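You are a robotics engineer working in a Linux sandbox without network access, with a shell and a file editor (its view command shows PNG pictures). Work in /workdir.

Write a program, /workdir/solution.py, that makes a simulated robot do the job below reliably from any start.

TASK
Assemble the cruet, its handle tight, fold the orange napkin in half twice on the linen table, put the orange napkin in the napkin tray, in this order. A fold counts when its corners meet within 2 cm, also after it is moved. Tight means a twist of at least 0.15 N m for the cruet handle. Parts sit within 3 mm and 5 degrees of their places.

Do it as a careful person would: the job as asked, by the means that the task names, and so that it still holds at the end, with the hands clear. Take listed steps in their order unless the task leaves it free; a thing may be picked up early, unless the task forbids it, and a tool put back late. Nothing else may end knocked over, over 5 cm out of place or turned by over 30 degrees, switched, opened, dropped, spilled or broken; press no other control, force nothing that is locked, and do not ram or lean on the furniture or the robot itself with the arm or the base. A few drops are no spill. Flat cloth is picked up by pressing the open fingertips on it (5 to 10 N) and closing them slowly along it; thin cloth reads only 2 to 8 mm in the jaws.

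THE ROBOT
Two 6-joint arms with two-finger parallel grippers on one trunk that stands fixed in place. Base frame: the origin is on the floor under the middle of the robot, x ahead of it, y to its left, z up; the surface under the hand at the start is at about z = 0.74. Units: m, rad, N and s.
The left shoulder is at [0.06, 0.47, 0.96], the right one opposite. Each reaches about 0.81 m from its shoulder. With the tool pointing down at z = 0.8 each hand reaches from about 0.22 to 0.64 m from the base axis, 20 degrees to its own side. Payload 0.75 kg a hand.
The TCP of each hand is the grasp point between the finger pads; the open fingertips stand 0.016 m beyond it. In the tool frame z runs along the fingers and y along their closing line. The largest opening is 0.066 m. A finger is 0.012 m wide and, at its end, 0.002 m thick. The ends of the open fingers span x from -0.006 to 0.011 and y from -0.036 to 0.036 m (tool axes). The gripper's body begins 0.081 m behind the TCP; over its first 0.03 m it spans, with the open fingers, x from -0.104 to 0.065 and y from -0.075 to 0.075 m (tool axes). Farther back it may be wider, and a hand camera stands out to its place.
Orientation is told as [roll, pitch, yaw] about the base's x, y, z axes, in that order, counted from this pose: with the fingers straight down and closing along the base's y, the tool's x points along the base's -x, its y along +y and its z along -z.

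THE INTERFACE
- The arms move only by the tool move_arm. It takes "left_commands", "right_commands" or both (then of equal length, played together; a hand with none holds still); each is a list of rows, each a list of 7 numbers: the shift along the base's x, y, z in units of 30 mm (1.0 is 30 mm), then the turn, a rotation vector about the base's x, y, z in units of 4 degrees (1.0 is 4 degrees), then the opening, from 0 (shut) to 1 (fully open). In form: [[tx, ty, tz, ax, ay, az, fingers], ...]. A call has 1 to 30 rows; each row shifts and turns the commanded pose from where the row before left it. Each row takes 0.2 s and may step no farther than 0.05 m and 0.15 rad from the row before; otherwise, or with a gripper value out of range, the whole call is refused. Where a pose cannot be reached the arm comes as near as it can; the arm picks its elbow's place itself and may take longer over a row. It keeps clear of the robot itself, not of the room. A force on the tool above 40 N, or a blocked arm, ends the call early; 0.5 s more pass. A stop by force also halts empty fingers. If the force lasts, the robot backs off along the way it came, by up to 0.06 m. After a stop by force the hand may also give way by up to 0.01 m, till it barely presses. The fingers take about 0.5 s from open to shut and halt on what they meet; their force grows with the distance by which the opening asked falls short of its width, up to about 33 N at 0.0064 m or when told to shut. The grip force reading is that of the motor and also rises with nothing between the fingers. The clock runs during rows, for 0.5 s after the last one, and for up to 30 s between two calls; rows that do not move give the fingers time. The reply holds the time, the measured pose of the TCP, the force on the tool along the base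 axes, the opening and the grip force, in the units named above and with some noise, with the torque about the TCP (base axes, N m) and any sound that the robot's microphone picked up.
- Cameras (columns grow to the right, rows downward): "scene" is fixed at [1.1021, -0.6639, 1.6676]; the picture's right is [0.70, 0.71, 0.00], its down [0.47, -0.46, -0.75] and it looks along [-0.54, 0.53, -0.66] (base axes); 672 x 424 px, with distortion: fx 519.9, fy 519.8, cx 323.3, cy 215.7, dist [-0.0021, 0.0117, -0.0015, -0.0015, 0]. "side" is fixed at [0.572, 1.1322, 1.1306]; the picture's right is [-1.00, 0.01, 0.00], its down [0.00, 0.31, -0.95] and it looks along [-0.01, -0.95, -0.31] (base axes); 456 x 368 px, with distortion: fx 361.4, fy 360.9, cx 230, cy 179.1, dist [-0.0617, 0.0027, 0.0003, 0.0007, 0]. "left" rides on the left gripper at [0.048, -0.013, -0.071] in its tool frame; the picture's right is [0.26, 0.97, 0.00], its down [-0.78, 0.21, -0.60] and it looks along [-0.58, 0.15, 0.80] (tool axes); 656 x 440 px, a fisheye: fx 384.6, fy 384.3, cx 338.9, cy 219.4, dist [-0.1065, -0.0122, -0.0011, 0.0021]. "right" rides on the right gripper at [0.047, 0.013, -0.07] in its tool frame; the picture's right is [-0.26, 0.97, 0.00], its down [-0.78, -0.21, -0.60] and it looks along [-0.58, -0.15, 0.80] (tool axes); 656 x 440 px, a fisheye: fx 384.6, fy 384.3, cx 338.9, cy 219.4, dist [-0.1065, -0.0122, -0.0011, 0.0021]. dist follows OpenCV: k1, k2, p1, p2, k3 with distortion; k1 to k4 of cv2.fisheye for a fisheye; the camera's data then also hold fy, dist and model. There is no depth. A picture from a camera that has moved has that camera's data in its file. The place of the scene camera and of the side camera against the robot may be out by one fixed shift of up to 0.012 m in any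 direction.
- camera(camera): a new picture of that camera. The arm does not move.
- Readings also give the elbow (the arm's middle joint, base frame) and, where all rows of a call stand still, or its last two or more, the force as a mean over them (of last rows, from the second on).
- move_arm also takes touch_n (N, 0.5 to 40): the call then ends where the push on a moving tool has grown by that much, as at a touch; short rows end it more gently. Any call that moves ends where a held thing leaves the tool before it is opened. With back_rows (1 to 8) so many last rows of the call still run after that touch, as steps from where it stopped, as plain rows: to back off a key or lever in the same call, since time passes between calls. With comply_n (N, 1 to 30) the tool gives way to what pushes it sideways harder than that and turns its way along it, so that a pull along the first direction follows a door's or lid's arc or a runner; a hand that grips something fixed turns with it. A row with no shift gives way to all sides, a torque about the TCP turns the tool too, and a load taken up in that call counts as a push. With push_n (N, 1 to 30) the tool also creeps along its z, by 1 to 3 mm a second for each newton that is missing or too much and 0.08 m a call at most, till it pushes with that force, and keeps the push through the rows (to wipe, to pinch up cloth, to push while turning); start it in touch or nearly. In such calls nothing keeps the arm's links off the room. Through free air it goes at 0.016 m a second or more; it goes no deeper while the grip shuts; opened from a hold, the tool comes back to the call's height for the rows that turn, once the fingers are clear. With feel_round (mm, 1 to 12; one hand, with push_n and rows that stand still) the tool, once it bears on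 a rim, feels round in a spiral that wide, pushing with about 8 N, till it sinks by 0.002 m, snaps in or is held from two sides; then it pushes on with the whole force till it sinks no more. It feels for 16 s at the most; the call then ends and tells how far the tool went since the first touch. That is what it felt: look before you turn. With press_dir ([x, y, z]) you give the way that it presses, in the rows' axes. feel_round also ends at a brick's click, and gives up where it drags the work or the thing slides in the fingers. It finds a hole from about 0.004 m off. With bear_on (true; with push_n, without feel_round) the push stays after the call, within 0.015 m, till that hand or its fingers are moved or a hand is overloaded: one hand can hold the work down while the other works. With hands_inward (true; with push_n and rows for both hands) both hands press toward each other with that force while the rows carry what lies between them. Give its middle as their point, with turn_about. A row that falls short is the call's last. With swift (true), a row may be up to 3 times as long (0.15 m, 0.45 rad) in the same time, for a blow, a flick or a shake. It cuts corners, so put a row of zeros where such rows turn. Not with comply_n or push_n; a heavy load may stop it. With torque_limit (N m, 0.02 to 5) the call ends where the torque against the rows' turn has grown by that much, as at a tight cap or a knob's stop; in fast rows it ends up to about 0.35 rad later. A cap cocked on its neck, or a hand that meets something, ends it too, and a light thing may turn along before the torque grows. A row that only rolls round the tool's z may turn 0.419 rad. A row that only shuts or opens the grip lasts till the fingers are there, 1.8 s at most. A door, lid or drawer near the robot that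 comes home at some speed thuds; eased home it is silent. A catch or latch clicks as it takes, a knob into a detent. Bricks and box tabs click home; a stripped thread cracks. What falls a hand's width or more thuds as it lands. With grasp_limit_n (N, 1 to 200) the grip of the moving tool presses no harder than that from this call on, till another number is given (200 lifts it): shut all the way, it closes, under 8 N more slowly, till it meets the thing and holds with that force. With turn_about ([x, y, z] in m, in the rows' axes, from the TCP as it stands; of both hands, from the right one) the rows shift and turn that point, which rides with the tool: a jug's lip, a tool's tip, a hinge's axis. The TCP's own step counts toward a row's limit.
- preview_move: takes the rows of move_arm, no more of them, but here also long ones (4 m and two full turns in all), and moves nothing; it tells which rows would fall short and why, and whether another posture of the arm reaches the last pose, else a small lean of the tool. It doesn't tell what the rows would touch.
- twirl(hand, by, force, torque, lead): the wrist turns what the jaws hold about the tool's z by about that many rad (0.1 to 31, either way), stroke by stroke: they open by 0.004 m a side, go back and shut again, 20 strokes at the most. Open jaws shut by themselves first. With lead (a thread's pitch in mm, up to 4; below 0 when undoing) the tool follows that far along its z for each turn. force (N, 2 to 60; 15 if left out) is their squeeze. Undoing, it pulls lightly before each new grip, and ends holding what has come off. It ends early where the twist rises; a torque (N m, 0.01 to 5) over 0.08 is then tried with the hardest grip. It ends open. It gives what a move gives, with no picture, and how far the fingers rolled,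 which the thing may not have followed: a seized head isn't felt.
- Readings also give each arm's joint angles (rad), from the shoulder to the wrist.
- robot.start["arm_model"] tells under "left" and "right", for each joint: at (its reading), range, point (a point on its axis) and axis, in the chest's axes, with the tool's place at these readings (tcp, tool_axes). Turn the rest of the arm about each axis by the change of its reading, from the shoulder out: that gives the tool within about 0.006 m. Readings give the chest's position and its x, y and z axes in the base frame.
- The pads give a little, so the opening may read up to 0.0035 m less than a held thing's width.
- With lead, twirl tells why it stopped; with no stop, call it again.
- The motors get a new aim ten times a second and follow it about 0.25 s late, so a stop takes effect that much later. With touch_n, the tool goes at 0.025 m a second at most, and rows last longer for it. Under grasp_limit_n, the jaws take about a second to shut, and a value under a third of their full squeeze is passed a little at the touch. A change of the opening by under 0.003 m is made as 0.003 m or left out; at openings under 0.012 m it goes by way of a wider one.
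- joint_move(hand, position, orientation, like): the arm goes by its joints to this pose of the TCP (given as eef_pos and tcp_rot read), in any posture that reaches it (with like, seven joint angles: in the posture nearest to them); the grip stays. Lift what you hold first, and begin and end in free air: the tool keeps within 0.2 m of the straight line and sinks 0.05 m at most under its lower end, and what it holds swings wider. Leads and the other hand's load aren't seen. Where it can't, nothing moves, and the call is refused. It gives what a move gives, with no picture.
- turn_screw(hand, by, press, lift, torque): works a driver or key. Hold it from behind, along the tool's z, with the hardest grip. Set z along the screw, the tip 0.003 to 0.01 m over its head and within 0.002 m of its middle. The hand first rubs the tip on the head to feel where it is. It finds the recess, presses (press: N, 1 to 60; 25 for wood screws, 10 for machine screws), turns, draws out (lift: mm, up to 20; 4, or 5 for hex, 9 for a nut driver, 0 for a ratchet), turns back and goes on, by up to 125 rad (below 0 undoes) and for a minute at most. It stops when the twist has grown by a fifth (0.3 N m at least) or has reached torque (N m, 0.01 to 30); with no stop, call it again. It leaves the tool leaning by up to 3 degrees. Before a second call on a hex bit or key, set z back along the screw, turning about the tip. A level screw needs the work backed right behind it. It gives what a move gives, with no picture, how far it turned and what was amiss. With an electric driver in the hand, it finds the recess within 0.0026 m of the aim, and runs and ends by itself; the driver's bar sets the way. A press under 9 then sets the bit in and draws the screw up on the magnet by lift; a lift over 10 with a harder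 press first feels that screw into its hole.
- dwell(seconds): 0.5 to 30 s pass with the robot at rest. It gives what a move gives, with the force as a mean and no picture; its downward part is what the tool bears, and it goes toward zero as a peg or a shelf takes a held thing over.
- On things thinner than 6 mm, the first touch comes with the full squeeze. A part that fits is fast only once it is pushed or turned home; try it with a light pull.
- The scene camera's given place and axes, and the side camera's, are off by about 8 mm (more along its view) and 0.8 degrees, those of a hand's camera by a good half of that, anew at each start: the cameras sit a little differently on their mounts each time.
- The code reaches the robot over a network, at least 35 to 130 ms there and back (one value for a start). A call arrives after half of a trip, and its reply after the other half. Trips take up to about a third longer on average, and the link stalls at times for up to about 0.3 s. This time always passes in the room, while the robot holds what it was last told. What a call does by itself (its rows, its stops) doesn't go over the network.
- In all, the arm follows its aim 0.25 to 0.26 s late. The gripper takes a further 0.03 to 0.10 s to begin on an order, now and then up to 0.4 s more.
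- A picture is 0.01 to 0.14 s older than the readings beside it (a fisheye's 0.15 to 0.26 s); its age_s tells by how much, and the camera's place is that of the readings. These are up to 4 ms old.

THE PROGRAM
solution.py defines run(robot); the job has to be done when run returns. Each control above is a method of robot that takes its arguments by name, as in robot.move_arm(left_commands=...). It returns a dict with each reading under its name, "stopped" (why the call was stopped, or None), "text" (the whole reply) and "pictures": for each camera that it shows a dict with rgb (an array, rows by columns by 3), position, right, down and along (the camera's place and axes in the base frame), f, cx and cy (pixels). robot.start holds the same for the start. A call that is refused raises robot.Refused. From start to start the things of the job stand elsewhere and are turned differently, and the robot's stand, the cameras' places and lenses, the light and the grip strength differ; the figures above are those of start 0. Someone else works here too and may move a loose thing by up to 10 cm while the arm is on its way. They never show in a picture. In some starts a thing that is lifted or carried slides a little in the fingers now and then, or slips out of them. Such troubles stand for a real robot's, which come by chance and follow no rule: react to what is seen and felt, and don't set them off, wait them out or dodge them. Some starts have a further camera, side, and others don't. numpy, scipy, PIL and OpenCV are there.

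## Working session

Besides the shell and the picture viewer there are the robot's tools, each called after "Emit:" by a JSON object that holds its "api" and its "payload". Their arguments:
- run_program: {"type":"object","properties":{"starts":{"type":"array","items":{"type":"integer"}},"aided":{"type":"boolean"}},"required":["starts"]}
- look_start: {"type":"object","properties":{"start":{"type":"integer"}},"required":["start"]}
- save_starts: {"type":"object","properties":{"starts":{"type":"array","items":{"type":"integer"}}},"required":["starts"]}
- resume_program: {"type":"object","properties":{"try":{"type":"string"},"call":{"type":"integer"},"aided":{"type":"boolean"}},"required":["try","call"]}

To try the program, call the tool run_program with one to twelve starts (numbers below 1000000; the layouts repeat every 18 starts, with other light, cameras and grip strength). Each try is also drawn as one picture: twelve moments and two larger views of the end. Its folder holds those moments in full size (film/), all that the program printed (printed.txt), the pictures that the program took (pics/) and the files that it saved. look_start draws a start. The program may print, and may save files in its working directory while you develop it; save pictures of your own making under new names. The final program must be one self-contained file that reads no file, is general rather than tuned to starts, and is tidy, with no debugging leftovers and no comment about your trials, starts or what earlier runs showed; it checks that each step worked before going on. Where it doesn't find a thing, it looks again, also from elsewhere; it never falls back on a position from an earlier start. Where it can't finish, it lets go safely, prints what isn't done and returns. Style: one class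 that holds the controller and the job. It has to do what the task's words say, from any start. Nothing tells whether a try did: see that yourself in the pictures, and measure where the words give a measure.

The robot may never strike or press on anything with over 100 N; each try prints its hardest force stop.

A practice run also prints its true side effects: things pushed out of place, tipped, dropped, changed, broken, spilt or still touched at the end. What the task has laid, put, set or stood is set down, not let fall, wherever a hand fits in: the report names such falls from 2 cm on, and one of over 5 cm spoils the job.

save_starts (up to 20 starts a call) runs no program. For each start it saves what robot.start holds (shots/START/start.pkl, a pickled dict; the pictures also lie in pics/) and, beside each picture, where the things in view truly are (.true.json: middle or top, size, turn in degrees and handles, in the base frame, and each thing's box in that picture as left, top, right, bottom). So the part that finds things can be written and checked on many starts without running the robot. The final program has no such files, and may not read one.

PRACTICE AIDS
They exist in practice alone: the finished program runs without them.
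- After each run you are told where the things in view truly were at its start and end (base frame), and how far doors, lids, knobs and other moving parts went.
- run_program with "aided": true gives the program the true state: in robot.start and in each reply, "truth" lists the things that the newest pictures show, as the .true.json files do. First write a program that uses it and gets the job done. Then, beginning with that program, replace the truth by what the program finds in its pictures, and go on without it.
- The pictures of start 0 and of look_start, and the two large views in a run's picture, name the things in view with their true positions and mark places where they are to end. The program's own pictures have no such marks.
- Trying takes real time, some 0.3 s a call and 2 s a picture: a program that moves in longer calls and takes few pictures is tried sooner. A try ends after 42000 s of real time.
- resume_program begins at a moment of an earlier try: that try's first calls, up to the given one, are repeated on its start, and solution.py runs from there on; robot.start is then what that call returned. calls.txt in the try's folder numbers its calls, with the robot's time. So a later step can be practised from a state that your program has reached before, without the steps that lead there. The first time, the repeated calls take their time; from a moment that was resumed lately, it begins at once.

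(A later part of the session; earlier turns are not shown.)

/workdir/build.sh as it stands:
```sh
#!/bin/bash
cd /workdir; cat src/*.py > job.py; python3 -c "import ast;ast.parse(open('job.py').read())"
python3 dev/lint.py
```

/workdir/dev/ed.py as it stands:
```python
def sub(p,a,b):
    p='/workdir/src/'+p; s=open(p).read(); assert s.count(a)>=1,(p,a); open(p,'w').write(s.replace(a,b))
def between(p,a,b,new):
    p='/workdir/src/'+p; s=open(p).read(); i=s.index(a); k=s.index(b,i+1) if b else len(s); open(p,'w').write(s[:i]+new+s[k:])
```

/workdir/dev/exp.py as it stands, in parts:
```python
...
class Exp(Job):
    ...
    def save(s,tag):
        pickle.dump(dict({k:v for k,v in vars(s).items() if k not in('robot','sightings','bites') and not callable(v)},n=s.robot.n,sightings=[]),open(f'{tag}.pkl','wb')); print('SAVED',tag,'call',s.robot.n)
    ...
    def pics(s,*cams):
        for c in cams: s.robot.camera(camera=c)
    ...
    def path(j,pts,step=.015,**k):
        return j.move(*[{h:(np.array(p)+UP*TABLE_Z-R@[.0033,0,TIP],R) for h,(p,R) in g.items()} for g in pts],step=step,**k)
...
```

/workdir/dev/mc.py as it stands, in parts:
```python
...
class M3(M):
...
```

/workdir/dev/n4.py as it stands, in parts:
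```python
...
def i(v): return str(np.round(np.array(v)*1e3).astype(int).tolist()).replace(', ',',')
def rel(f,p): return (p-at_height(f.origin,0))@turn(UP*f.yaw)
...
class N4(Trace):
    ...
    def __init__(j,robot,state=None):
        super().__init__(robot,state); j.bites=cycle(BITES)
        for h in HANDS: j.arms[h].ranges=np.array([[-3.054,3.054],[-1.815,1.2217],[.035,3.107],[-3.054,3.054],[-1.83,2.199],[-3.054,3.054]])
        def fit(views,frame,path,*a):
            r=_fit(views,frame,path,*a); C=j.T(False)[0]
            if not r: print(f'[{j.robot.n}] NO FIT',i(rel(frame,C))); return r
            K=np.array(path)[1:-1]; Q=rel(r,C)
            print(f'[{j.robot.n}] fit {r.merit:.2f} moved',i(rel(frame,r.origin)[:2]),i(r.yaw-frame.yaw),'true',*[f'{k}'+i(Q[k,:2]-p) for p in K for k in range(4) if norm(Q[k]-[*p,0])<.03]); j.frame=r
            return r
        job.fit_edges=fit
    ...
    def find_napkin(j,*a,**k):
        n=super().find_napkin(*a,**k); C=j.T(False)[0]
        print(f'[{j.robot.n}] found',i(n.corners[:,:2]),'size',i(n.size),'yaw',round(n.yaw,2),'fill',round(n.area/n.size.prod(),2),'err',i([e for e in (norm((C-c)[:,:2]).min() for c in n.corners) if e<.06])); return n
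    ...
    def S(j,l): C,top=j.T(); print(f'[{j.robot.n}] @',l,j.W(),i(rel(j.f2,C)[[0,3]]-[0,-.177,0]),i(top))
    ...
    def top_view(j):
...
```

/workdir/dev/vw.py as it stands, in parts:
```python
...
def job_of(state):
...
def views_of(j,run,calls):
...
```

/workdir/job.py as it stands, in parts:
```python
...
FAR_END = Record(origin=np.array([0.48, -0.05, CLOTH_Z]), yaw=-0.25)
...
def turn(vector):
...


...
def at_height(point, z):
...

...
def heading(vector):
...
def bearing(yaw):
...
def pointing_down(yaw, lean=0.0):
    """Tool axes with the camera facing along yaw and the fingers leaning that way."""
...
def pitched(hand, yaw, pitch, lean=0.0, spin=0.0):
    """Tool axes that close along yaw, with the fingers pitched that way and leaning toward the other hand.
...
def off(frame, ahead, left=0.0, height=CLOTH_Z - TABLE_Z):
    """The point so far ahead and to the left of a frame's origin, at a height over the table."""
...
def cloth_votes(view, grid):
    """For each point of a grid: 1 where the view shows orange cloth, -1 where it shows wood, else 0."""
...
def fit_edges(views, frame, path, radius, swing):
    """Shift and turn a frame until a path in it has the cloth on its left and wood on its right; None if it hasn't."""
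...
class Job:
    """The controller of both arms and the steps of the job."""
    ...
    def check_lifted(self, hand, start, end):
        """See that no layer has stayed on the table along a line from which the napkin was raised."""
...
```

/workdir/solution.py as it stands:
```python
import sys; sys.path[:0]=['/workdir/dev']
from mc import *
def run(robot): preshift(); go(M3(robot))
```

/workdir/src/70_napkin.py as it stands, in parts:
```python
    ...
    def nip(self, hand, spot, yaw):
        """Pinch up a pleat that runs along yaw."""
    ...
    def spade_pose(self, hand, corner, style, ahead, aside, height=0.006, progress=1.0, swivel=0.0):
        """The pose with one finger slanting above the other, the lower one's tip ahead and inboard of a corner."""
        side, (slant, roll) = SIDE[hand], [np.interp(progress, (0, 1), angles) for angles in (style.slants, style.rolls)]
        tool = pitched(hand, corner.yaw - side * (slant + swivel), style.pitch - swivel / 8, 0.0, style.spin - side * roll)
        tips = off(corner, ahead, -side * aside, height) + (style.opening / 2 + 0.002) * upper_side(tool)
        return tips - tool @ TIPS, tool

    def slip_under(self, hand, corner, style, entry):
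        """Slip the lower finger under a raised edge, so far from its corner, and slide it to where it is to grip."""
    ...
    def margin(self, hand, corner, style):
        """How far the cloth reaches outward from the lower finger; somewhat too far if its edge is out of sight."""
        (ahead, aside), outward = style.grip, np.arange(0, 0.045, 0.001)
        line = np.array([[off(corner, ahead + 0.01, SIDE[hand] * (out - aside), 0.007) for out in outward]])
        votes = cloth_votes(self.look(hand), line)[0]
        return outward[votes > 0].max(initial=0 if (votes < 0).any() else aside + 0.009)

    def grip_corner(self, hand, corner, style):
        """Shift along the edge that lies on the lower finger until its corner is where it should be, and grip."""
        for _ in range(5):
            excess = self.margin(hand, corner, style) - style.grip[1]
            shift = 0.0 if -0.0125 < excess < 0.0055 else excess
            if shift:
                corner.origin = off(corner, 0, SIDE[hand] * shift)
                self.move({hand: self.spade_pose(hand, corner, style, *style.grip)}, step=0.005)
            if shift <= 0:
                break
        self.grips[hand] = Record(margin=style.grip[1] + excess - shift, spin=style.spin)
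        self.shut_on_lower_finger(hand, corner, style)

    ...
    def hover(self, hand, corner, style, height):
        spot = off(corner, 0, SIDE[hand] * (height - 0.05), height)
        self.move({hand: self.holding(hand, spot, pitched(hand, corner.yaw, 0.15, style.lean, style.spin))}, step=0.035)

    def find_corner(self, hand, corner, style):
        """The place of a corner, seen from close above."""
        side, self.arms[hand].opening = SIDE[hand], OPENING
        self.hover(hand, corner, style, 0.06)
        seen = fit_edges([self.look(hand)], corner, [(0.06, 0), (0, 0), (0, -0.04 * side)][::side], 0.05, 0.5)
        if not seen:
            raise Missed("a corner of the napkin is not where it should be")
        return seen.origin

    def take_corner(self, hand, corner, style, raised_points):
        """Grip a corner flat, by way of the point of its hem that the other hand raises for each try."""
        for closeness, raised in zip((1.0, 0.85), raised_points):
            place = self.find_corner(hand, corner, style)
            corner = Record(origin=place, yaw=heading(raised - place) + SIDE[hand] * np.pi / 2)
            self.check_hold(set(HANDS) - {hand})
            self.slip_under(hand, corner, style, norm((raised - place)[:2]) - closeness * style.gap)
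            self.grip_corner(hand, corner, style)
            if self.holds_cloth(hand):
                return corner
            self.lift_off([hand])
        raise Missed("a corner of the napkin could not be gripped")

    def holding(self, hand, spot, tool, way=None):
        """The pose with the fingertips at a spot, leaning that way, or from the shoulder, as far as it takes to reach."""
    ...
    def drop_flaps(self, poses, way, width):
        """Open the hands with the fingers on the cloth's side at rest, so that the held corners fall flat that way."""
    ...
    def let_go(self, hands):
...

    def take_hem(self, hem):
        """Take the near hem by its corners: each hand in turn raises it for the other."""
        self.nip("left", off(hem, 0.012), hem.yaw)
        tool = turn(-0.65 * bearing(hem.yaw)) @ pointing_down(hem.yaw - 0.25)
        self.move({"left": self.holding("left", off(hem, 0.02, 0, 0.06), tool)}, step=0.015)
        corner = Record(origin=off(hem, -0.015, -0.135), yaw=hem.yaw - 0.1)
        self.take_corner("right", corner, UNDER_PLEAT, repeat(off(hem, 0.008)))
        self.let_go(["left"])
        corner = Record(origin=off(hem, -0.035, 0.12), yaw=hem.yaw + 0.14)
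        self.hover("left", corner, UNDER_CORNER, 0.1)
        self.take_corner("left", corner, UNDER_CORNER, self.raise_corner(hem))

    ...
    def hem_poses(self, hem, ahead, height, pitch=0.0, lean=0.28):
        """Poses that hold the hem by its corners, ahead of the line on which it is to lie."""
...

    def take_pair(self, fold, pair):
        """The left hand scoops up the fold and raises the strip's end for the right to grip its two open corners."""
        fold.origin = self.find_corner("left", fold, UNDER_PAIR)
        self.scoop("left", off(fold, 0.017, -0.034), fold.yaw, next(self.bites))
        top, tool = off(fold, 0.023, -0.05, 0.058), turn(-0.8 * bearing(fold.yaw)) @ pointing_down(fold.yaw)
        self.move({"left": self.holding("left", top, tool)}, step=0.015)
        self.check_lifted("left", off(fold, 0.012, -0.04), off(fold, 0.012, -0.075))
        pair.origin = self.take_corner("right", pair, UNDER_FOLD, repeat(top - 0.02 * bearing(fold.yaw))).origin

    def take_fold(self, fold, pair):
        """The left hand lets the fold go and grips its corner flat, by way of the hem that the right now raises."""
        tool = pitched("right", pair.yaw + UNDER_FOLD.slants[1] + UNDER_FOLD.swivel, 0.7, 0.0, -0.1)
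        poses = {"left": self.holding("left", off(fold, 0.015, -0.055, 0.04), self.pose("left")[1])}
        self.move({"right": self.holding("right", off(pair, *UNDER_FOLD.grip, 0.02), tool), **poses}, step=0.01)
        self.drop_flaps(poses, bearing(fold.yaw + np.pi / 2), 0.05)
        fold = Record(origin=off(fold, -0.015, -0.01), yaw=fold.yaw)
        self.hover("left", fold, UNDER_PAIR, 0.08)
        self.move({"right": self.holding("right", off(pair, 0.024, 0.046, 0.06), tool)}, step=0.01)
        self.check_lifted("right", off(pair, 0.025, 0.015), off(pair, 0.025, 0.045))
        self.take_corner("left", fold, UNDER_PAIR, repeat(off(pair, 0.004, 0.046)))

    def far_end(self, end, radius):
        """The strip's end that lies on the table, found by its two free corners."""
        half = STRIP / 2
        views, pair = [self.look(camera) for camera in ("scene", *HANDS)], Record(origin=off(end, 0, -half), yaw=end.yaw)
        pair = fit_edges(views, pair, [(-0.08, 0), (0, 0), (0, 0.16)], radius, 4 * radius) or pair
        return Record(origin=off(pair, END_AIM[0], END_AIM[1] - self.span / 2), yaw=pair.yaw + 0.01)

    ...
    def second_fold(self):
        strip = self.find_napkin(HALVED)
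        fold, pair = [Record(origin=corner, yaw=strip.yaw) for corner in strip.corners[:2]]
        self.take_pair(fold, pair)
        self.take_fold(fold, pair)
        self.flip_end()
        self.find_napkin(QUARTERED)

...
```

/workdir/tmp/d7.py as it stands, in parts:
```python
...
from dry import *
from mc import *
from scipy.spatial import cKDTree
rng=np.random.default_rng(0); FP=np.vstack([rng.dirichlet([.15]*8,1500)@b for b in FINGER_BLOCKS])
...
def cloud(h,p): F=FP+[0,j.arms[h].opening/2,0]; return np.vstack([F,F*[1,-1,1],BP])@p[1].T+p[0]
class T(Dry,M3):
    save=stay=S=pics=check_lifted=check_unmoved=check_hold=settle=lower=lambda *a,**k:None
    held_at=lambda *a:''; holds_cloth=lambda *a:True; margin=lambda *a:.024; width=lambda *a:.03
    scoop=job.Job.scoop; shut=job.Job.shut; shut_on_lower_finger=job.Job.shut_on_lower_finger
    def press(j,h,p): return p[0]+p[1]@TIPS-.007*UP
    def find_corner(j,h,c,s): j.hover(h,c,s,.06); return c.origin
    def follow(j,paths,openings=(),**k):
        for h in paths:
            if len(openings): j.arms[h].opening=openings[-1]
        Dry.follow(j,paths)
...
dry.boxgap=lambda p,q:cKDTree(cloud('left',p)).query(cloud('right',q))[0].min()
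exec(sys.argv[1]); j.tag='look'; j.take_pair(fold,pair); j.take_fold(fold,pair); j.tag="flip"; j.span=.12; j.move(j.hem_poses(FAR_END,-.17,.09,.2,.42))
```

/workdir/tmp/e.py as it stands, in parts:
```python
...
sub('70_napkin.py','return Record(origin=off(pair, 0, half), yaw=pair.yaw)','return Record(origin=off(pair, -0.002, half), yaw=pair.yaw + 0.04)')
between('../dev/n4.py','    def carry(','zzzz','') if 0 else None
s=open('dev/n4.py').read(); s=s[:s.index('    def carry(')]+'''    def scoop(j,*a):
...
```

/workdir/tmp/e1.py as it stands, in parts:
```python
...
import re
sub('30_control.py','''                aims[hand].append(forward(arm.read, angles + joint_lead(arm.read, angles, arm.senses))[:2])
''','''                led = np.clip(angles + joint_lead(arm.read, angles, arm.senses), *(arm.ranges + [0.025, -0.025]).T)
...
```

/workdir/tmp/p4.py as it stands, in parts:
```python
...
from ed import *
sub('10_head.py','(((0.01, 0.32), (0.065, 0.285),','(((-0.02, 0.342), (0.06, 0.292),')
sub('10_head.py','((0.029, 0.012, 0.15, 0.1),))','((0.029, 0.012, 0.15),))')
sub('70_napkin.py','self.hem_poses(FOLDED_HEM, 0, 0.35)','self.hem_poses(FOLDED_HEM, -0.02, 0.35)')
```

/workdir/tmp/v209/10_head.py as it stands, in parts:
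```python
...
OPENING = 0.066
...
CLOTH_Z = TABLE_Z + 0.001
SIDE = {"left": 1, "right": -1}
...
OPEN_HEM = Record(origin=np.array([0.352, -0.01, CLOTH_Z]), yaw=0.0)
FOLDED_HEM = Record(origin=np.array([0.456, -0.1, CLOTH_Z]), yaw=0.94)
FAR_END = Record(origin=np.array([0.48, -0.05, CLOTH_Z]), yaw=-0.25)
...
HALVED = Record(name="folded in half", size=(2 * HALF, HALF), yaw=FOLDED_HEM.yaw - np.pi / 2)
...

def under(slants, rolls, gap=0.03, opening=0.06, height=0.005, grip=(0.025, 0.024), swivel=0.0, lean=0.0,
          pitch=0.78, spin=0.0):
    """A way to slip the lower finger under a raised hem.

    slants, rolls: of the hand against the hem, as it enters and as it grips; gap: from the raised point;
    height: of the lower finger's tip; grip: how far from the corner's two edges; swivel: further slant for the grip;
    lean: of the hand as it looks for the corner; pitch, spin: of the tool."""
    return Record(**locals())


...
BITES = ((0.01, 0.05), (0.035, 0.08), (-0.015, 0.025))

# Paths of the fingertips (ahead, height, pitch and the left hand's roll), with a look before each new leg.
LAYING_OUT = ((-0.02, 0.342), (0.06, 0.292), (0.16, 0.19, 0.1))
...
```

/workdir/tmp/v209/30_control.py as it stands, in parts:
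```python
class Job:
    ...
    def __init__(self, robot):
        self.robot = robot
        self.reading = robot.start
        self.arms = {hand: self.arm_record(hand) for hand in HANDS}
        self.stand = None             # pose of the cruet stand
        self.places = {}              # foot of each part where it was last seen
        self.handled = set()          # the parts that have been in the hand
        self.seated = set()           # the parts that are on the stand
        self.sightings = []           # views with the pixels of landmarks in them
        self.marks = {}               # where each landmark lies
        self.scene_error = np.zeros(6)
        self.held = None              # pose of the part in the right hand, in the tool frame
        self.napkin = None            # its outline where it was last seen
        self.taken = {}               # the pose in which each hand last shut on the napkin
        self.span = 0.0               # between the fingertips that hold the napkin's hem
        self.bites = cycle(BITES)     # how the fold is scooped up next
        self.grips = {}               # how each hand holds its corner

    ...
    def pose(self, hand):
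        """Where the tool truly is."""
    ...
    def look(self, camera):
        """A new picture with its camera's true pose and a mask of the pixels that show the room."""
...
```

```bash
cd /workdir; cat dev/vw.py; cat > tmp/ni.py <<'E'
import sys,re; sys.path[:0]=['/workdir/dev','/workdir']
from vw import *
for d in sorted(glob.glob('runs/'+sys.argv[1]+'*')):
    r=d[5:]; T=open(d+'/out.txt').read(); m=re.search(r'\[(\d+)\] @ flat',T); n=int(m[1])+3
    j=job_of(r+'/fold1'); v=views_of(j,r,[n])[0]; arm=j.arms['right']
    tool=v.axes@arm.mount[1].T; tip=v.place-tool@arm.mount[0]+tool@TIPS
    f=Record(origin=at_height(tip,.743),yaw=heading(tool[:,0])); A=np.arange(-.04,.02,.0005)
    print(r,[round(-1e3*A[cloth_votes(v,np.array([[off(f,a,y) for a in A]]))[0]>0].min(),1) for y in (-.12,-.02,0,.02,.12)],re.search(r'shut w\S+',T[m.end():])[0])
E
time python3 tmp/ni.py '23[4-7]'
```

```text
"""views of a recorded run"""
from off import *
import glob,pickle
def job_of(state):
    j=Job.__new__(Job); d=pickle.load(open(glob.glob('/workdir/runs/'+state+'.pkl')[0],'rb')); vars(j).update(d); j.robot=Fake(None); return j
def views_of(j,run,calls):
    S={s['n']:s for s in shots(glob.glob('/workdir/runs/'+run+'*')[0])}; out=[]
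    for c in calls:
        feed(j,S[c]); v=j.look(S[c]['cam']); v.poses={h:j.pose(h) for h in HANDS}; v.w={h:j.width(h) for h in HANDS}; v.truth=S[c]['truth']; out.append(v)
    return out
def draw(v,lines,k=1):
    im=cv2.resize(v.rgb[...,::-1].astype(np.uint8),None,fx=k,fy=k,interpolation=cv2.INTER_CUBIC); im=(255*(im/255)**.7).astype(np.uint8)
    for P,c in lines: cv2.polylines(im,[np.round(project(v,np.array(P))*k).astype(np.int32)],False,c,1,cv2.LINE_AA)
    return im
234_start67 [np.float64(18.5), np.float64(22.5), np.float64(23.0), np.float64(23.0), np.float64(22.0)] shut w[405,22]
234_start75 [np.float64(15.0), np.float64(20.0), np.float64(21.5), np.float64(23.0), np.float64(23.5)] shut w[400,22]
234_start80 [np.float64(11.0), np.float64(13.5), np.float64(13.5), np.float64(13.5), np.float64(13.0)] shut w[404,55]
234_start81 [np.float64(18.5), np.float64(21.5), np.float64(22.0), np.float64(22.5), np.float64(22.5)] shut w[396,17]
235_start67 [np.float64(19.0), np.float64(23.0), np.float64(23.5), np.float64(23.5), np.float64(23.0)] shut w[394,20]
235_start68 [np.float64(16.5), np.float64(19.0), np.float64(19.0), np.float64(19.0), np.float64(17.0)] shut w[396,66]
235_start75 [np.float64(18.0), np.float64(18.0), np.float64(18.0), np.float64(17.5), np.float64(13.0)] shut w[396,47]
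235_start80 [np.float64(15.0), np.float64(18.0), np.float64(18.0), np.float64(18.5), np.float64(18.0)] shut w[396,0]
235_start81 [np.float64(21.5), np.float64(23.0), np.float64(23.0), np.float64(23.0), np.float64(22.5)] shut w[396,17]
235_start88 [np.float64(17.5), np.float64(20.0), np.float64(20.0), np.float64(19.5), np.float64(18.0)] shut w[403,23]
236_start67 [np.float64(17.5), np.float64(21.5), np.float64(22.0), np.float64(22.5), np.float64(27.0)] shut w[398,23]
236_start68 [np.float64(17.0), np.float64(21.0), np.float64(21.0), np.float64(21.5), np.float64(21.0)] shut w[402,63]
236_start75 [np.float64(15.5), np.float64(18.5), np.float64(19.0), np.float64(19.0), np.float64(18.0)] shut w[400,22]
236_start80 [np.float64(12.0), np.float64(15.5), np.float64(16.0), np.float64(16.0), np.float64(16.0)] shut w[395,48]
236_start81 [np.float64(17.5), np.float64(21.5), np.float64(22.5), np.float64(22.5), np.float64(23.0)] shut w[396,20]
236_start88 [np.float64(27.0), np.float64(27.5), np.float64(27.0), np.float64(26.5), np.float64(23.5)] shut w[395,0]
237_start67 [np.float64(17.0), np.float64(17.0), np.float64(16.5), np.float64(15.5), np.float64(14.0)] shut w[396,22]
237_start68 [np.float64(16.5), np.float64(18.0), np.float64(18.0), np.float64(17.5), np.float64(14.5)] shut w[402,66]
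237_start75 [np.float64(19.0), np.float64(21.5), np.float64(22.0), np.float64(22.0), np.float64(20.0)] shut w[403,68]
237_start80 [np.float64(14.5), np.float64(17.0), np.float64(17.5), np.float64(18.0), np.float64(23.5)] shut w[404,0]
237_start81 [np.float64(17.5), np.float64(19.0), np.float64(18.5), np.float64(18.5), np.float64(16.5)] shut w[398,66]
237_start88 [np.float64(17.5), np.float64(19.5), np.float64(19.5), np.float64(19.5), np.float64(17.5)] shut w[403,23]
real	0m14.690s
user	0m14.084s
sys	0m0.562s
```

```bash
cd /workdir; grep -h -A1 'shut w\[[34]' runs/237_start*/out.txt | grep fit; cat > tmp/p1.py <<'E'
import sys; sys.path[:0]=['/workdir/dev']
from ed import *
H,N='10_head.py','70_napkin.py'
sub(H,'[0.456, -0.1, CLOTH_Z]), yaw=0.94','[0.445, -0.118, CLOTH_Z]), yaw=1.02')
between(H,'def under(','# Paths of the fingertips','''def under(side, slants, rolls, gap=0.03, opening=0.06, height=0.005, grip=(0.025, 0.024), swivel=0.0, lean=0.0,
          pitch=0.78, spin=0.0):
    """A way to slip the lower finger under a raised edge.

    side: of the corner, 1 for the edge's left end; slants, rolls: of the hand against the edge, as it enters and as it
    grips; gap: from the raised point; height: of the lower finger's tip; grip: how far from the corner's two edges;
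    swivel: further slant for the grip; lean: of the hand as it looks for the corner; pitch, spin: of the tool."""
    return Record(**locals())


UNDER_PLEAT = under(-1, (0.65, 0.25), (0.5, 0.0), opening=0.055)
UNDER_CORNER = under(1, (0.78, 0.3), (0.6, 0.0), gap=0.074, opening=OPENING, height=0.007)
UNDER_CREASE = under(-1, (0.7, 0.45), (0.5, 0.0), opening=0.055, grip=(0.026, 0.021), pitch=0.7, spin=np.pi)
UNDER_FOLD = under(-1, (0.78, 0.5), (0.8, 0.0), gap=0.008, height=0.006, grip=(0.022, 0.021), swivel=0.65)
UNDER_PAIR = under(1, (0.79, 0.79), (0.55, 0.55), grip=(0.022, 0.024), lean=0.35, pitch=0.7, spin=np.pi)
UNDER_SIDE = under(1, (0.28, 0.0), (0.35, 0.0), opening=0.055, grip=(0.028, 0.085), spin=np.pi)

# How far from its crease the first fold is pinched up, try by try.
INSETS = (0.012, 0.018)

''')
sub('30_control.py','self.bites = cycle(BITES)     # how the fold is scooped up next','self.insets = cycle(INSETS)   # where the fold is pinched up next')
sub(N,'''        side, (slant, roll) = SIDE[hand], [np.interp(progress, (0, 1), angles) for angles in (style.slants, style.rolls)]
        tool = pitched(hand, corner.yaw - side * (slant + swivel), style.pitch - swivel / 8, 0.0, style.spin - side * roll)
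        tips = off(corner, ahead, -side * aside, height)''','''        slant, roll = [style.side * np.interp(progress, (0, 1), angles) for angles in (style.slants, style.rolls)]
        tool = pitched(hand, corner.yaw - slant - style.side * swivel, style.pitch - swivel / 8, 0.0, style.spin - roll)
        tips = off(corner, ahead, -style.side * aside, height)''')
sub(N,'SIDE[hand] * (out - aside)','style.side * (out - aside)')
sub(N,'off(corner, 0, SIDE[hand] * shift)','off(corner, 0, style.side * shift)')
sub(N,'SIDE[hand] * (height - 0.05)','style.side * (height - 0.05)')
sub(N,'''        side, self.arms[hand].opening = SIDE[hand], OPENING
        self.hover(hand, corner, style, 0.06)
        seen = fit_edges([self.look(hand)], corner, [(0.06, 0), (0, 0), (0, -0.04 * side)][::side], 0.05, 0.5)
''','''        edges, self.arms[hand].opening = [(0.06, 0), (0, 0), (0, -0.04 * style.side)][::style.side], OPENING
        self.hover(hand, corner, style, 0.06)
        seen = fit_edges([self.look(hand)], corner, edges, 0.05, 0.5)
''')
between(N,'    def take_pair(','    def far_end(','''    def take_crease(self, strip):
        """The right hand raises the middle of the first fold for the left to grip its near end, which is returned."""
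        crease = Record(origin=strip.corners[0], yaw=strip.yaw - np.pi / 2)
        self.nip("right", off(crease, next(self.insets), 0.165), crease.yaw + np.pi)
        tool = turn(-0.5 * bearing(crease.yaw)) @ pointing_down(crease.yaw + np.pi)
        self.move({"right": self.holding("right", off(crease, 0.02, 0.165, 0.056), tool)}, step=0.015)
        corner = Record(origin=off(crease, -0.028, 0.04), yaw=crease.yaw - 0.05)
        corner = self.take_corner("left", corner, UNDER_CREASE, repeat(off(crease, 0.008, 0.165)))
        self.let_go(["right"])
        return Record(origin=corner.origin, yaw=strip.yaw - 0.14)

    def take_pair(self, fold):
        """The left hand raises the strip's end for the right to grip its two open corners, which are returned."""
        pair, top = Record(origin=off(fold, -0.012, -0.17), yaw=fold.yaw), off(fold, 0.02, -0.044, 0.058)
        self.hover("right", pair, UNDER_FOLD, 0.08)
        self.move({"left": self.holding("left", top, pitched("left", fold.yaw - 1.45, 0.8, 0.0, np.pi))}, step=0.01)
        place = self.take_corner("right", pair, UNDER_FOLD, repeat(top - 0.02 * bearing(fold.yaw))).origin
        return Record(origin=place, yaw=fold.yaw)

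    def regrip_fold(self, fold, pair):
        """The left hand lets the fold go and grips its corner from the strip's end, which the right now raises."""
        tool = pitched("right", pair.yaw + UNDER_FOLD.slants[1] + UNDER_FOLD.swivel, 0.7, 0.0, -0.1)
        poses = {"left": self.holding("left", off(fold, 0.012, -0.035, 0.025), self.pose("left")[1])}
        self.move({"right": self.holding("right", off(pair, 0.035, 0.021, 0.02), tool), **poses}, step=0.01)
        self.drop_flaps(poses, bearing(fold.yaw + np.pi / 2), 0.06)
        fold = Record(origin=off(fold, -0.02, -0.012), yaw=fold.yaw)
        self.hover("left", fold, UNDER_PAIR, 0.08)
        self.move({"right": self.holding("right", off(pair, 0.04, 0.043, 0.06), tool)}, step=0.01)
        self.check_lifted("right", off(pair, 0.025, 0.012), off(pair, 0.025, 0.042))
        self.take_corner("left", fold, UNDER_PAIR, repeat(off(pair, 0.02, 0.043)))

''')
sub(N,'''        strip = self.find_napkin(HALVED)
        fold, pair = [Record(origin=corner, yaw=strip.yaw) for corner in strip.corners[:2]]
        self.take_pair(fold, pair)
        self.take_fold(fold, pair)
''','''        fold = self.take_crease(self.find_napkin(HALVED))
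        self.regrip_fold(fold, self.take_pair(fold))
''')
D='../dev/n4.py'
sub(D,'j.bites=cycle(BITES)','j.insets=cycle(INSETS)')
between(D,'    def take_fold(','    def S(','''    def take_crease(j,strip):
        j.f2=Record(origin=strip.corners[1]+.177*bearing(strip.yaw+np.pi/2),yaw=strip.yaw); j.S('flat'); f=super().take_crease(strip); print('%% K',i(rel(j.f2,f.origin)[:2])); return f
    def take_pair(j,fold):
        j.args=fold,; j.S('free'); j.save('free'); return super().take_pair(fold)
    def regrip_fold(j,*a):
        j.args=a; j.save('pair'); super().regrip_fold(*a)
''')
between(D,'    def take_corner(','    def take_hem(','''    def slip_under(j,hand,corner,style,*a):
        if j.stage!=1: return super().slip_under(hand,corner,style,*a)
        def move(*g,**k): del j.move; j.move(*g,**k); print(f'[{j.robot.n}] @ pre'+('K' if style is job.UNDER_CREASE else hand[0])); j.pics(hand)
        j.move=move; super().slip_under(hand,corner,style,*a)
''')
E
cat dev/ed.py; grep -n 'bites' dev/*.py | head; cp -r src tmp/src237; python3 tmp/p1.py && ./build.sh; sed -n '/^# How far from its crease/,/^LAYING_OUT/p' src/10_head.py; cat dev/dry.py | head -60
```

```text
[135] fit 1.06 moved [0,21] -450 true
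[136] fit 1.06 moved [-7,23] -400 true
[131] fit 1.11 moved [-5,16] -375 true
[145] fit 0.88 moved [-4,11] -300 true
[140] fit 1.09 moved [-4,12] -350 true
[139] fit 1.13 moved [-2,17] -375 true
def sub(p,a,b):
    p='/workdir/src/'+p; s=open(p).read(); assert s.count(a)>=1,(p,a); open(p,'w').write(s.replace(a,b))
def between(p,a,b,new):
    p='/workdir/src/'+p; s=open(p).read(); i=s.index(a); k=s.index(b,i+1) if b else len(s); open(p,'w').write(s[:i]+new+s[k:])
dev/exp.py:17:        pickle.dump(dict({k:v for k,v in vars(s).items() if k not in('robot','sightings','bites') and not callable(v)},n=s.robot.n,sightings=[]),open(f'{tag}.pkl','wb')); print('SAVED',tag,'call',s.robot.n)
dev/n4.py:13:        super().__init__(robot,state); j.bites=cycle(BITES)
dev/n5.py:13:    def pinch(self, bites):
dev/n5.py:14:        for h in bites: self.arms[h].opening=self.wide
dev/n5.py:15:        self.move({hand: self.bite_pose(hand, bite, 0.014) for hand, bite in bites.items()}, step=0.015)
dev/n5.py:17:        for hand, bite in bites.items():
dev/n5.py:22:        self.show('down',bites['right'])
dev/n5.py:25:                self.follow({h:p[k:k+2] for h,p in paths.items()},rest=0,openings=openings[k:k+2]); self.show(k,bites['right'])
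dev/n5.py:28:        self.show('shut',bites['right'])
dev/y1.py:7:        self.scoop("left", off(fold, 0.017, -0.034), fold.yaw, next(self.bites))
# How far from its crease the first fold is pinched up, try by try.
INSETS = (0.012, 0.018)

# Paths of the fingertips (ahead, height, pitch and the left hand's roll), with a look before each new leg.
LAYING_OUT = ((-0.02, 0.342), (0.06, 0.292), (0.16, 0.19, 0.1))
"""offline kinematic check"""
from n4 import *
BOX=np.array([(x,y,z) for x in (-.104,-.07,-.035,0,.035,.065) for y in np.linspace(-.075,.075,7) for z in(-.081,-.111) if abs(x)<.04 or abs(y)<.03]+[(0,0,z) for z in(.016,-.02,-.05)])
BB=[(np.array(a)/1e3,np.array(b)/1e3) for a,b in (((-28,-75,-111),(28,75,-81)),((-104,-25,-115),(65,25,-81)),((-25,-30,-81),(28,30,-42)),((-10,-12,-42),(14,12,0)),((-35,-35,-200),(35,35,-111)))]
PT=np.vstack([np.stack(np.meshgrid(*[np.linspace(p,q,7) for p,q in zip(a,b)]),-1).reshape(-1,3) for a,b in BB])
def boxgap(p,q):
    L=(p[0]+PT@p[1].T-q[0])@q[1]; o=9
    for a,b in BB: d=np.abs(L-(a+b)/2)-(b-a)/2; o=min(o,(norm(np.maximum(d,0))+np.minimum(d.max(1),0)).min())
    return o
class Dry(N4):
    def __init__(j,state='080*/ahead'):
        vars(j).update(pickle.load(open(glob.glob('/workdir/runs/'+state+'.pkl')[0],'rb'))); j.robot=Record(n=0)
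        for h in HANDS: j.arms[h].true=j.arms[h].read; j.arms[h].ranges=np.array([[-3.054,3.054],[-1.815,1.2217],[.035,3.107],[-3.054,3.054],[-1.83,2.199],[-3.054,3.054]])
        j.q={h:j.arms[h].read.rest.copy() for h in HANDS}; j.quiet=True; j.tag=''; j.stand_back(); j.quiet=False
    def angles(j,h): return j.q[h]
    def reset_aim(j,h): pass
    def follow(j,paths,**k):
        S={h:[] for h in paths}; gap=9
        for r in range(max(map(len,paths.values()))):
            for h,p in paths.items():
                a=j.arms[h]; q=j.q[h]=inverse(a.true,p[r],j.q[h]); B=p[r][0]+BOX@p[r][1].T; m=np.minimum(q-a.ranges[:,0],a.ranges[:,1]-q)
                tray=np.linalg.norm(np.maximum(0,np.abs(B-[.445,.32,.74])-[.118,.118,.03]),axis=1).min(); cr=np.hypot(np.maximum(0,np.linalg.norm(B[:,:2]-[.489,-.324],axis=1)-.077),np.maximum(0,B[:,2]-.83)).min()
                S[h].append((q[4],m.min(),m.argmin(),norm(overreach(a.true,p[r],.98)),min(B[:,0].min(),(p[r][0]-.185*p[r][1][:,2])[0]),B[:-3,2].min()-.74,tray,cr))
            gap=min(gap,boxgap(*map(j.pose,HANDS))); who=''
        if not j.quiet:
            for h,s in S.items():
                s=np.array(s)
                if (j.tag or '-') in os.environ.get('TAG',j.tag or '-'): print(f'{j.tag:8s}{h[0]} q5 {s[:,0].min():5.2f} lim {s[:,1].min():5.2f}(j{int(s[s[:,1].argmin(),2])}) over {s[:,3].max()*1e3:3.0f} x {s[:,4].min()*1e3:3.0f} z {s[:,5].min()*1e3:3.0f} tray {s[:,6].min()*1e3:3.0f} cruet {s[:,7].min()*1e3:3.0f} gap {gap*1e3:3.0f}',j.q[h][3:].round(1),who if gap<.03 else '')
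```

```bash
cd /workdir; sed -i "s/'sightings','bites')/'sightings','bites','insets')/" dev/exp.py; python3 - <<'E'
import sys; sys.path[:0]=['/workdir/dev']
from ed import *
N='70_napkin.py'
sub(N,'off(pair, 0.035, 0.021, 0.02)','off(pair, 0.025, 0.021, 0.02)'); sub(N,'off(pair, 0.04, 0.043, 0.06)','off(pair, 0.03, 0.044, 0.06)'); sub(N,'off(pair, 0.02, 0.043)','off(pair, 0.01, 0.044)')
sub(N,'off(crease, -0.028, 0.04), yaw=crease.yaw - 0.05','off(crease, -0.028, 0.04), yaw=crease.yaw - 0.15')
s=open('tmp/d7.py').read().replace('from mc import *\n','').replace('class T(Dry,M3):','class T(Dry):\n    take_crease=job.Job.take_crease; take_pair=job.Job.take_pair; regrip_fold=job.Job.regrip_fold')
s=s[:s.index("exec(sys.argv[1])")]+'''j.insets=cycle(INSETS); j.grips={}; j.tag='K'; f=j.take_crease(Record(corners=[fold.origin],yaw=y)); j.tag='P'; p=j.take_pair(f); p.origin=off(p,-.012); j.tag='re'; j.regrip_fold(f,p); j.tag="flip"; j.span=.12; j.move(j.hem_poses(FAR_END,-.17,.09,.2,.42))
'''
open('tmp/d9.py','w').write(s)
E
./build.sh; python3 tmp/d9.py
```

```text
K       r q5  0.93 lim  0.15(j1) over   0 x 235 z 131 tray 188 cruet 145 gap 187 [ 0.1  1.  -0.3] 
K       r q5  0.89 lim  0.07(j1) over   0 x 422 z  76 tray 172 cruet 157 gap 207 [ 0.1  0.9 -0.3] 
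K       r q5  0.86 lim  0.06(j1) over   0 x 420 z  64 tray 166 cruet 154 gap 227 [ 0.1  0.9 -0.3] 
K       r q5  0.87 lim  0.08(j1) over   0 x 426 z  72 tray 184 cruet 132 gap 238 [ 0.7  1.1 -0.8] 
K       l q5  1.12 lim  0.49(j1) over   0 x 240 z 145 tray  85 cruet 301 gap  37 [ 0.2  1.1 -0.1] 
K       l q5  1.19 lim  0.18(j1) over   0 x 263 z  44 tray   8 cruet 271 gap  30 [-0.5  1.5 -2.7] 
K       l q5  1.44 lim  0.23(j1) over   0 x 271 z  44 tray   0 cruet 280 gap  48 [-0.6  1.5 -2.4] 
K       l q5  1.48 lim  0.15(j1) over   0 x 312 z  33 tray  31 cruet 262 gap  46 [-0.6  1.5 -2.4] 
K       r q5  1.07 lim  0.09(j1) over   0 x 447 z  96 tray 193 cruet 133 gap  29 [ 0.6  1.2 -0.7] 
P       r q5  0.97 lim  0.33(j1) over   0 x 215 z 165 tray 189 cruet 164 gap   0 [-0.2  1.2  0.3] 
P       l q5  1.24 lim -0.10(j1) over  63 x 318 z  35 tray  42 cruet 225 gap   2 [ 0.9  1.2 -0.4] 
P       r q5  1.22 lim  0.43(j1) over   0 x 227 z 145 tray 164 cruet 222 gap  43 [-0.2  1.2  0.3] 
P       r q5  1.06 lim  0.07(j1) over   0 x 230 z  38 tray  68 cruet 228 gap  10 [-0.9  1.1  0.8] 
P       r q5  0.97 lim  0.09(j1) over   0 x 232 z  38 tray  73 cruet 229 gap   3 [-0.9  1.1  0.4] 
P       r q5  0.54 lim  0.31(j1) over   0 x 233 z  46 tray 107 cruet 207 gap  62 [-1.1  0.5  0.1] 
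P       r q5  0.53 lim  0.46(j1) over   0 x 214 z  33 tray 148 cruet 207 gap  83 [-1.2  0.5  0.3] 
re      r q5  0.48 lim  0.48(j1) over   0 x 205 z  36 tray 153 cruet 211 gap 107 [-1.2  0.5  0.1] 
re      l q5  1.20 lim  0.27(j1) over   0 x 407 z  39 tray   9 cruet 313 gap 107 [ 0.9  1.2 -0.5] Traceback (most recent call last):
  File "/workdir/tmp/d9.py", line 21, in <module>
    j.insets=cycle(INSETS); j.grips={}; j.tag='K'; f=j.take_crease(Record(corners=[fold.origin],yaw=y)); j.tag='P'; p=j.take_pair(f); p.origin=off(p,-.012); j.tag='re'; j.regrip_fold(f,p); j.tag="flip"; j.span=.12; j.move(j.hem_poses(FAR_END,-.17,.09,.2,.42))
                                                                                                                                                                         ~~~~~~~~~~~~~^^^^^
  File "/workdir/job.py", line 1715, in regrip_fold
    self.drop_flaps(poses, bearing(fold.yaw + np.pi / 2), 0.06)
    ~~~~~~~~~~~~~~~^^^^^^^^^^^^^^^^^^^^^^^^^^^^^^^^^^^^^^^^^^^^
  File "/workdir/dev/n4.py", line 71, in drop_flaps
    j.T(); print(f'[{j.robot.n}] drop',j.W(),*[j.held_at(h)+' at'+i(rel(j.frame,j.tips(h))-UP*.74) for h in poses],i(rel(j.frame,j.T(False)[0])[1:3]) if j.stage==1 else ''); super().drop_flaps(poses,*a)
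    ~~~^^
  File "/workdir/dev/n4.py", line 25, in T
    if new: j.robot.camera(camera='scene')
            ^^^^^^^^^^^^^^
AttributeError: 'types.SimpleNamespace' object has no attribute 'camera'
```

```bash
cd /workdir; sed -i 's/heading(raised - place) + SIDE\[hand\]/heading(raised - place) + style.side/' src/70_napkin.py; sed -i 's/    take_crease=job.Job.take_crease;/    drop_flaps=job.Job.drop_flaps; take_crease=job.Job.take_crease;/' tmp/d9.py; ./build.sh; python3 tmp/d9.py
```

```text
K       r q5  0.93 lim  0.15(j1) over   0 x 235 z 131 tray 188 cruet 145 gap 187 [ 0.1  1.  -0.3] 
K       r q5  0.89 lim  0.07(j1) over   0 x 422 z  76 tray 172 cruet 157 gap 207 [ 0.1  0.9 -0.3] 
K       r q5  0.86 lim  0.06(j1) over   0 x 420 z  64 tray 166 cruet 154 gap 227 [ 0.1  0.9 -0.3] 
K       r q5  0.87 lim  0.08(j1) over   0 x 426 z  72 tray 184 cruet 132 gap 238 [ 0.7  1.1 -0.8] 
K       l q5  1.12 lim  0.49(j1) over   0 x 240 z 145 tray  85 cruet 301 gap  37 [ 0.2  1.1 -0.1] 
K       l q5  0.95 lim  0.19(j1) over   0 x 385 z  44 tray  43 cruet 285 gap  16 [ 0.8  0.9 -0.5] 
K       l q5  0.88 lim  0.20(j1) over   0 x 389 z  44 tray  27 cruet 257 gap  19 [ 0.9  1.  -0.3] 
K       l q5  0.98 lim  0.32(j1) over   0 x 389 z  33 tray   3 cruet 305 gap  66 [ 0.9  1.  -0.4] 
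K       r q5  1.07 lim  0.09(j1) over   0 x 447 z  96 tray 193 cruet 133 gap  60 [ 0.6  1.2 -0.7] 
P       r q5  0.97 lim  0.33(j1) over   0 x 215 z 165 tray 189 cruet 164 gap  56 [-0.2  1.2  0.3] 
P       l q5  1.02 lim  0.32(j1) over   0 x 398 z  40 tray  10 cruet 311 gap  63 [ 0.9  1.2 -0.4] 
P       r q5  1.22 lim  0.43(j1) over   0 x 227 z 145 tray 164 cruet 222 gap  43 [-0.2  1.2  0.3] 
P       r q5  1.06 lim  0.07(j1) over   0 x 230 z  38 tray  68 cruet 228 gap  10 [-0.9  1.1  0.8] 
P       r q5  0.97 lim  0.09(j1) over   0 x 232 z  38 tray  73 cruet 229 gap   3 [-0.9  1.1  0.4] 
P       r q5  0.54 lim  0.31(j1) over   0 x 233 z  46 tray 107 cruet 207 gap  62 [-1.1  0.5  0.1] 
P       r q5  0.53 lim  0.46(j1) over   0 x 214 z  33 tray 148 cruet 207 gap  83 [-1.2  0.5  0.3] 
re      r q5  0.48 lim  0.48(j1) over   0 x 205 z  36 tray 153 cruet 211 gap 107 [-1.2  0.5  0.1] 
re      l q5  1.20 lim  0.27(j1) over   0 x 407 z  39 tray   9 cruet 313 gap 107 [ 0.9  1.2 -0.5] 
re      l q5  1.20 lim  0.27(j1) over   0 x 407 z  39 tray   9 cruet 319 gap  93 [ 0.9  1.2 -0.5] 
re      l q5  1.26 lim  0.32(j1) over   0 x 420 z  65 tray  35 cruet 345 gap 116 [ 0.8  1.4 -0.4] 
re      l q5  0.98 lim  0.48(j1) over   0 x 373 z 130 tray  75 cruet 354 gap 118 [0.4 1.  1.2] 
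re      r q5  0.49 lim  0.52(j1) over   0 x 209 z  52 tray 163 cruet 218 gap 111 [-1.   0.5 -0.2] 
re      l q5  0.92 lim  0.59(j1) over   0 x 360 z 110 tray  78 cruet 349 gap  91 [0.5 0.9 1.2] 
re      l q5  0.41 lim  0.58(j1) over   0 x 290 z  43 tray  29 cruet 312 gap  23 [1.4 0.4 0.2] 
re      l q5  0.42 lim  0.50(j1) over   0 x 296 z  43 tray  16 cruet 281 gap  19 [1.2 0.5 0.3] 
re      l q5  0.51 lim  0.50(j1) over   0 x 343 z  27 tray   0 cruet 320 gap  79 [1.3 0.5 0.2] 
flip    l q5  0.42 lim  0.55(j1) over   0 x 240 z  40 tray  10 cruet 328 gap  47 [0.4 0.5 1.8] 
flip    r q5  0.39 lim  0.59(j1) over   0 x 189 z  93 tray 180 cruet 178 gap  47 [-0.2  0.4 -0.1] 
```

```bash
cd /workdir; cat > tmp/nap.py <<'E'
import sys; sys.path[:0]=['/workdir/dev']
from n4 import *
class Y(N4):
    def assemble_cruet(j): pass
    def second_fold(j): super().second_fold(); j.top_view()
def run(robot): Y(robot).run()
E
cp tmp/nap.py solution.py
```

```text
(no output)
```

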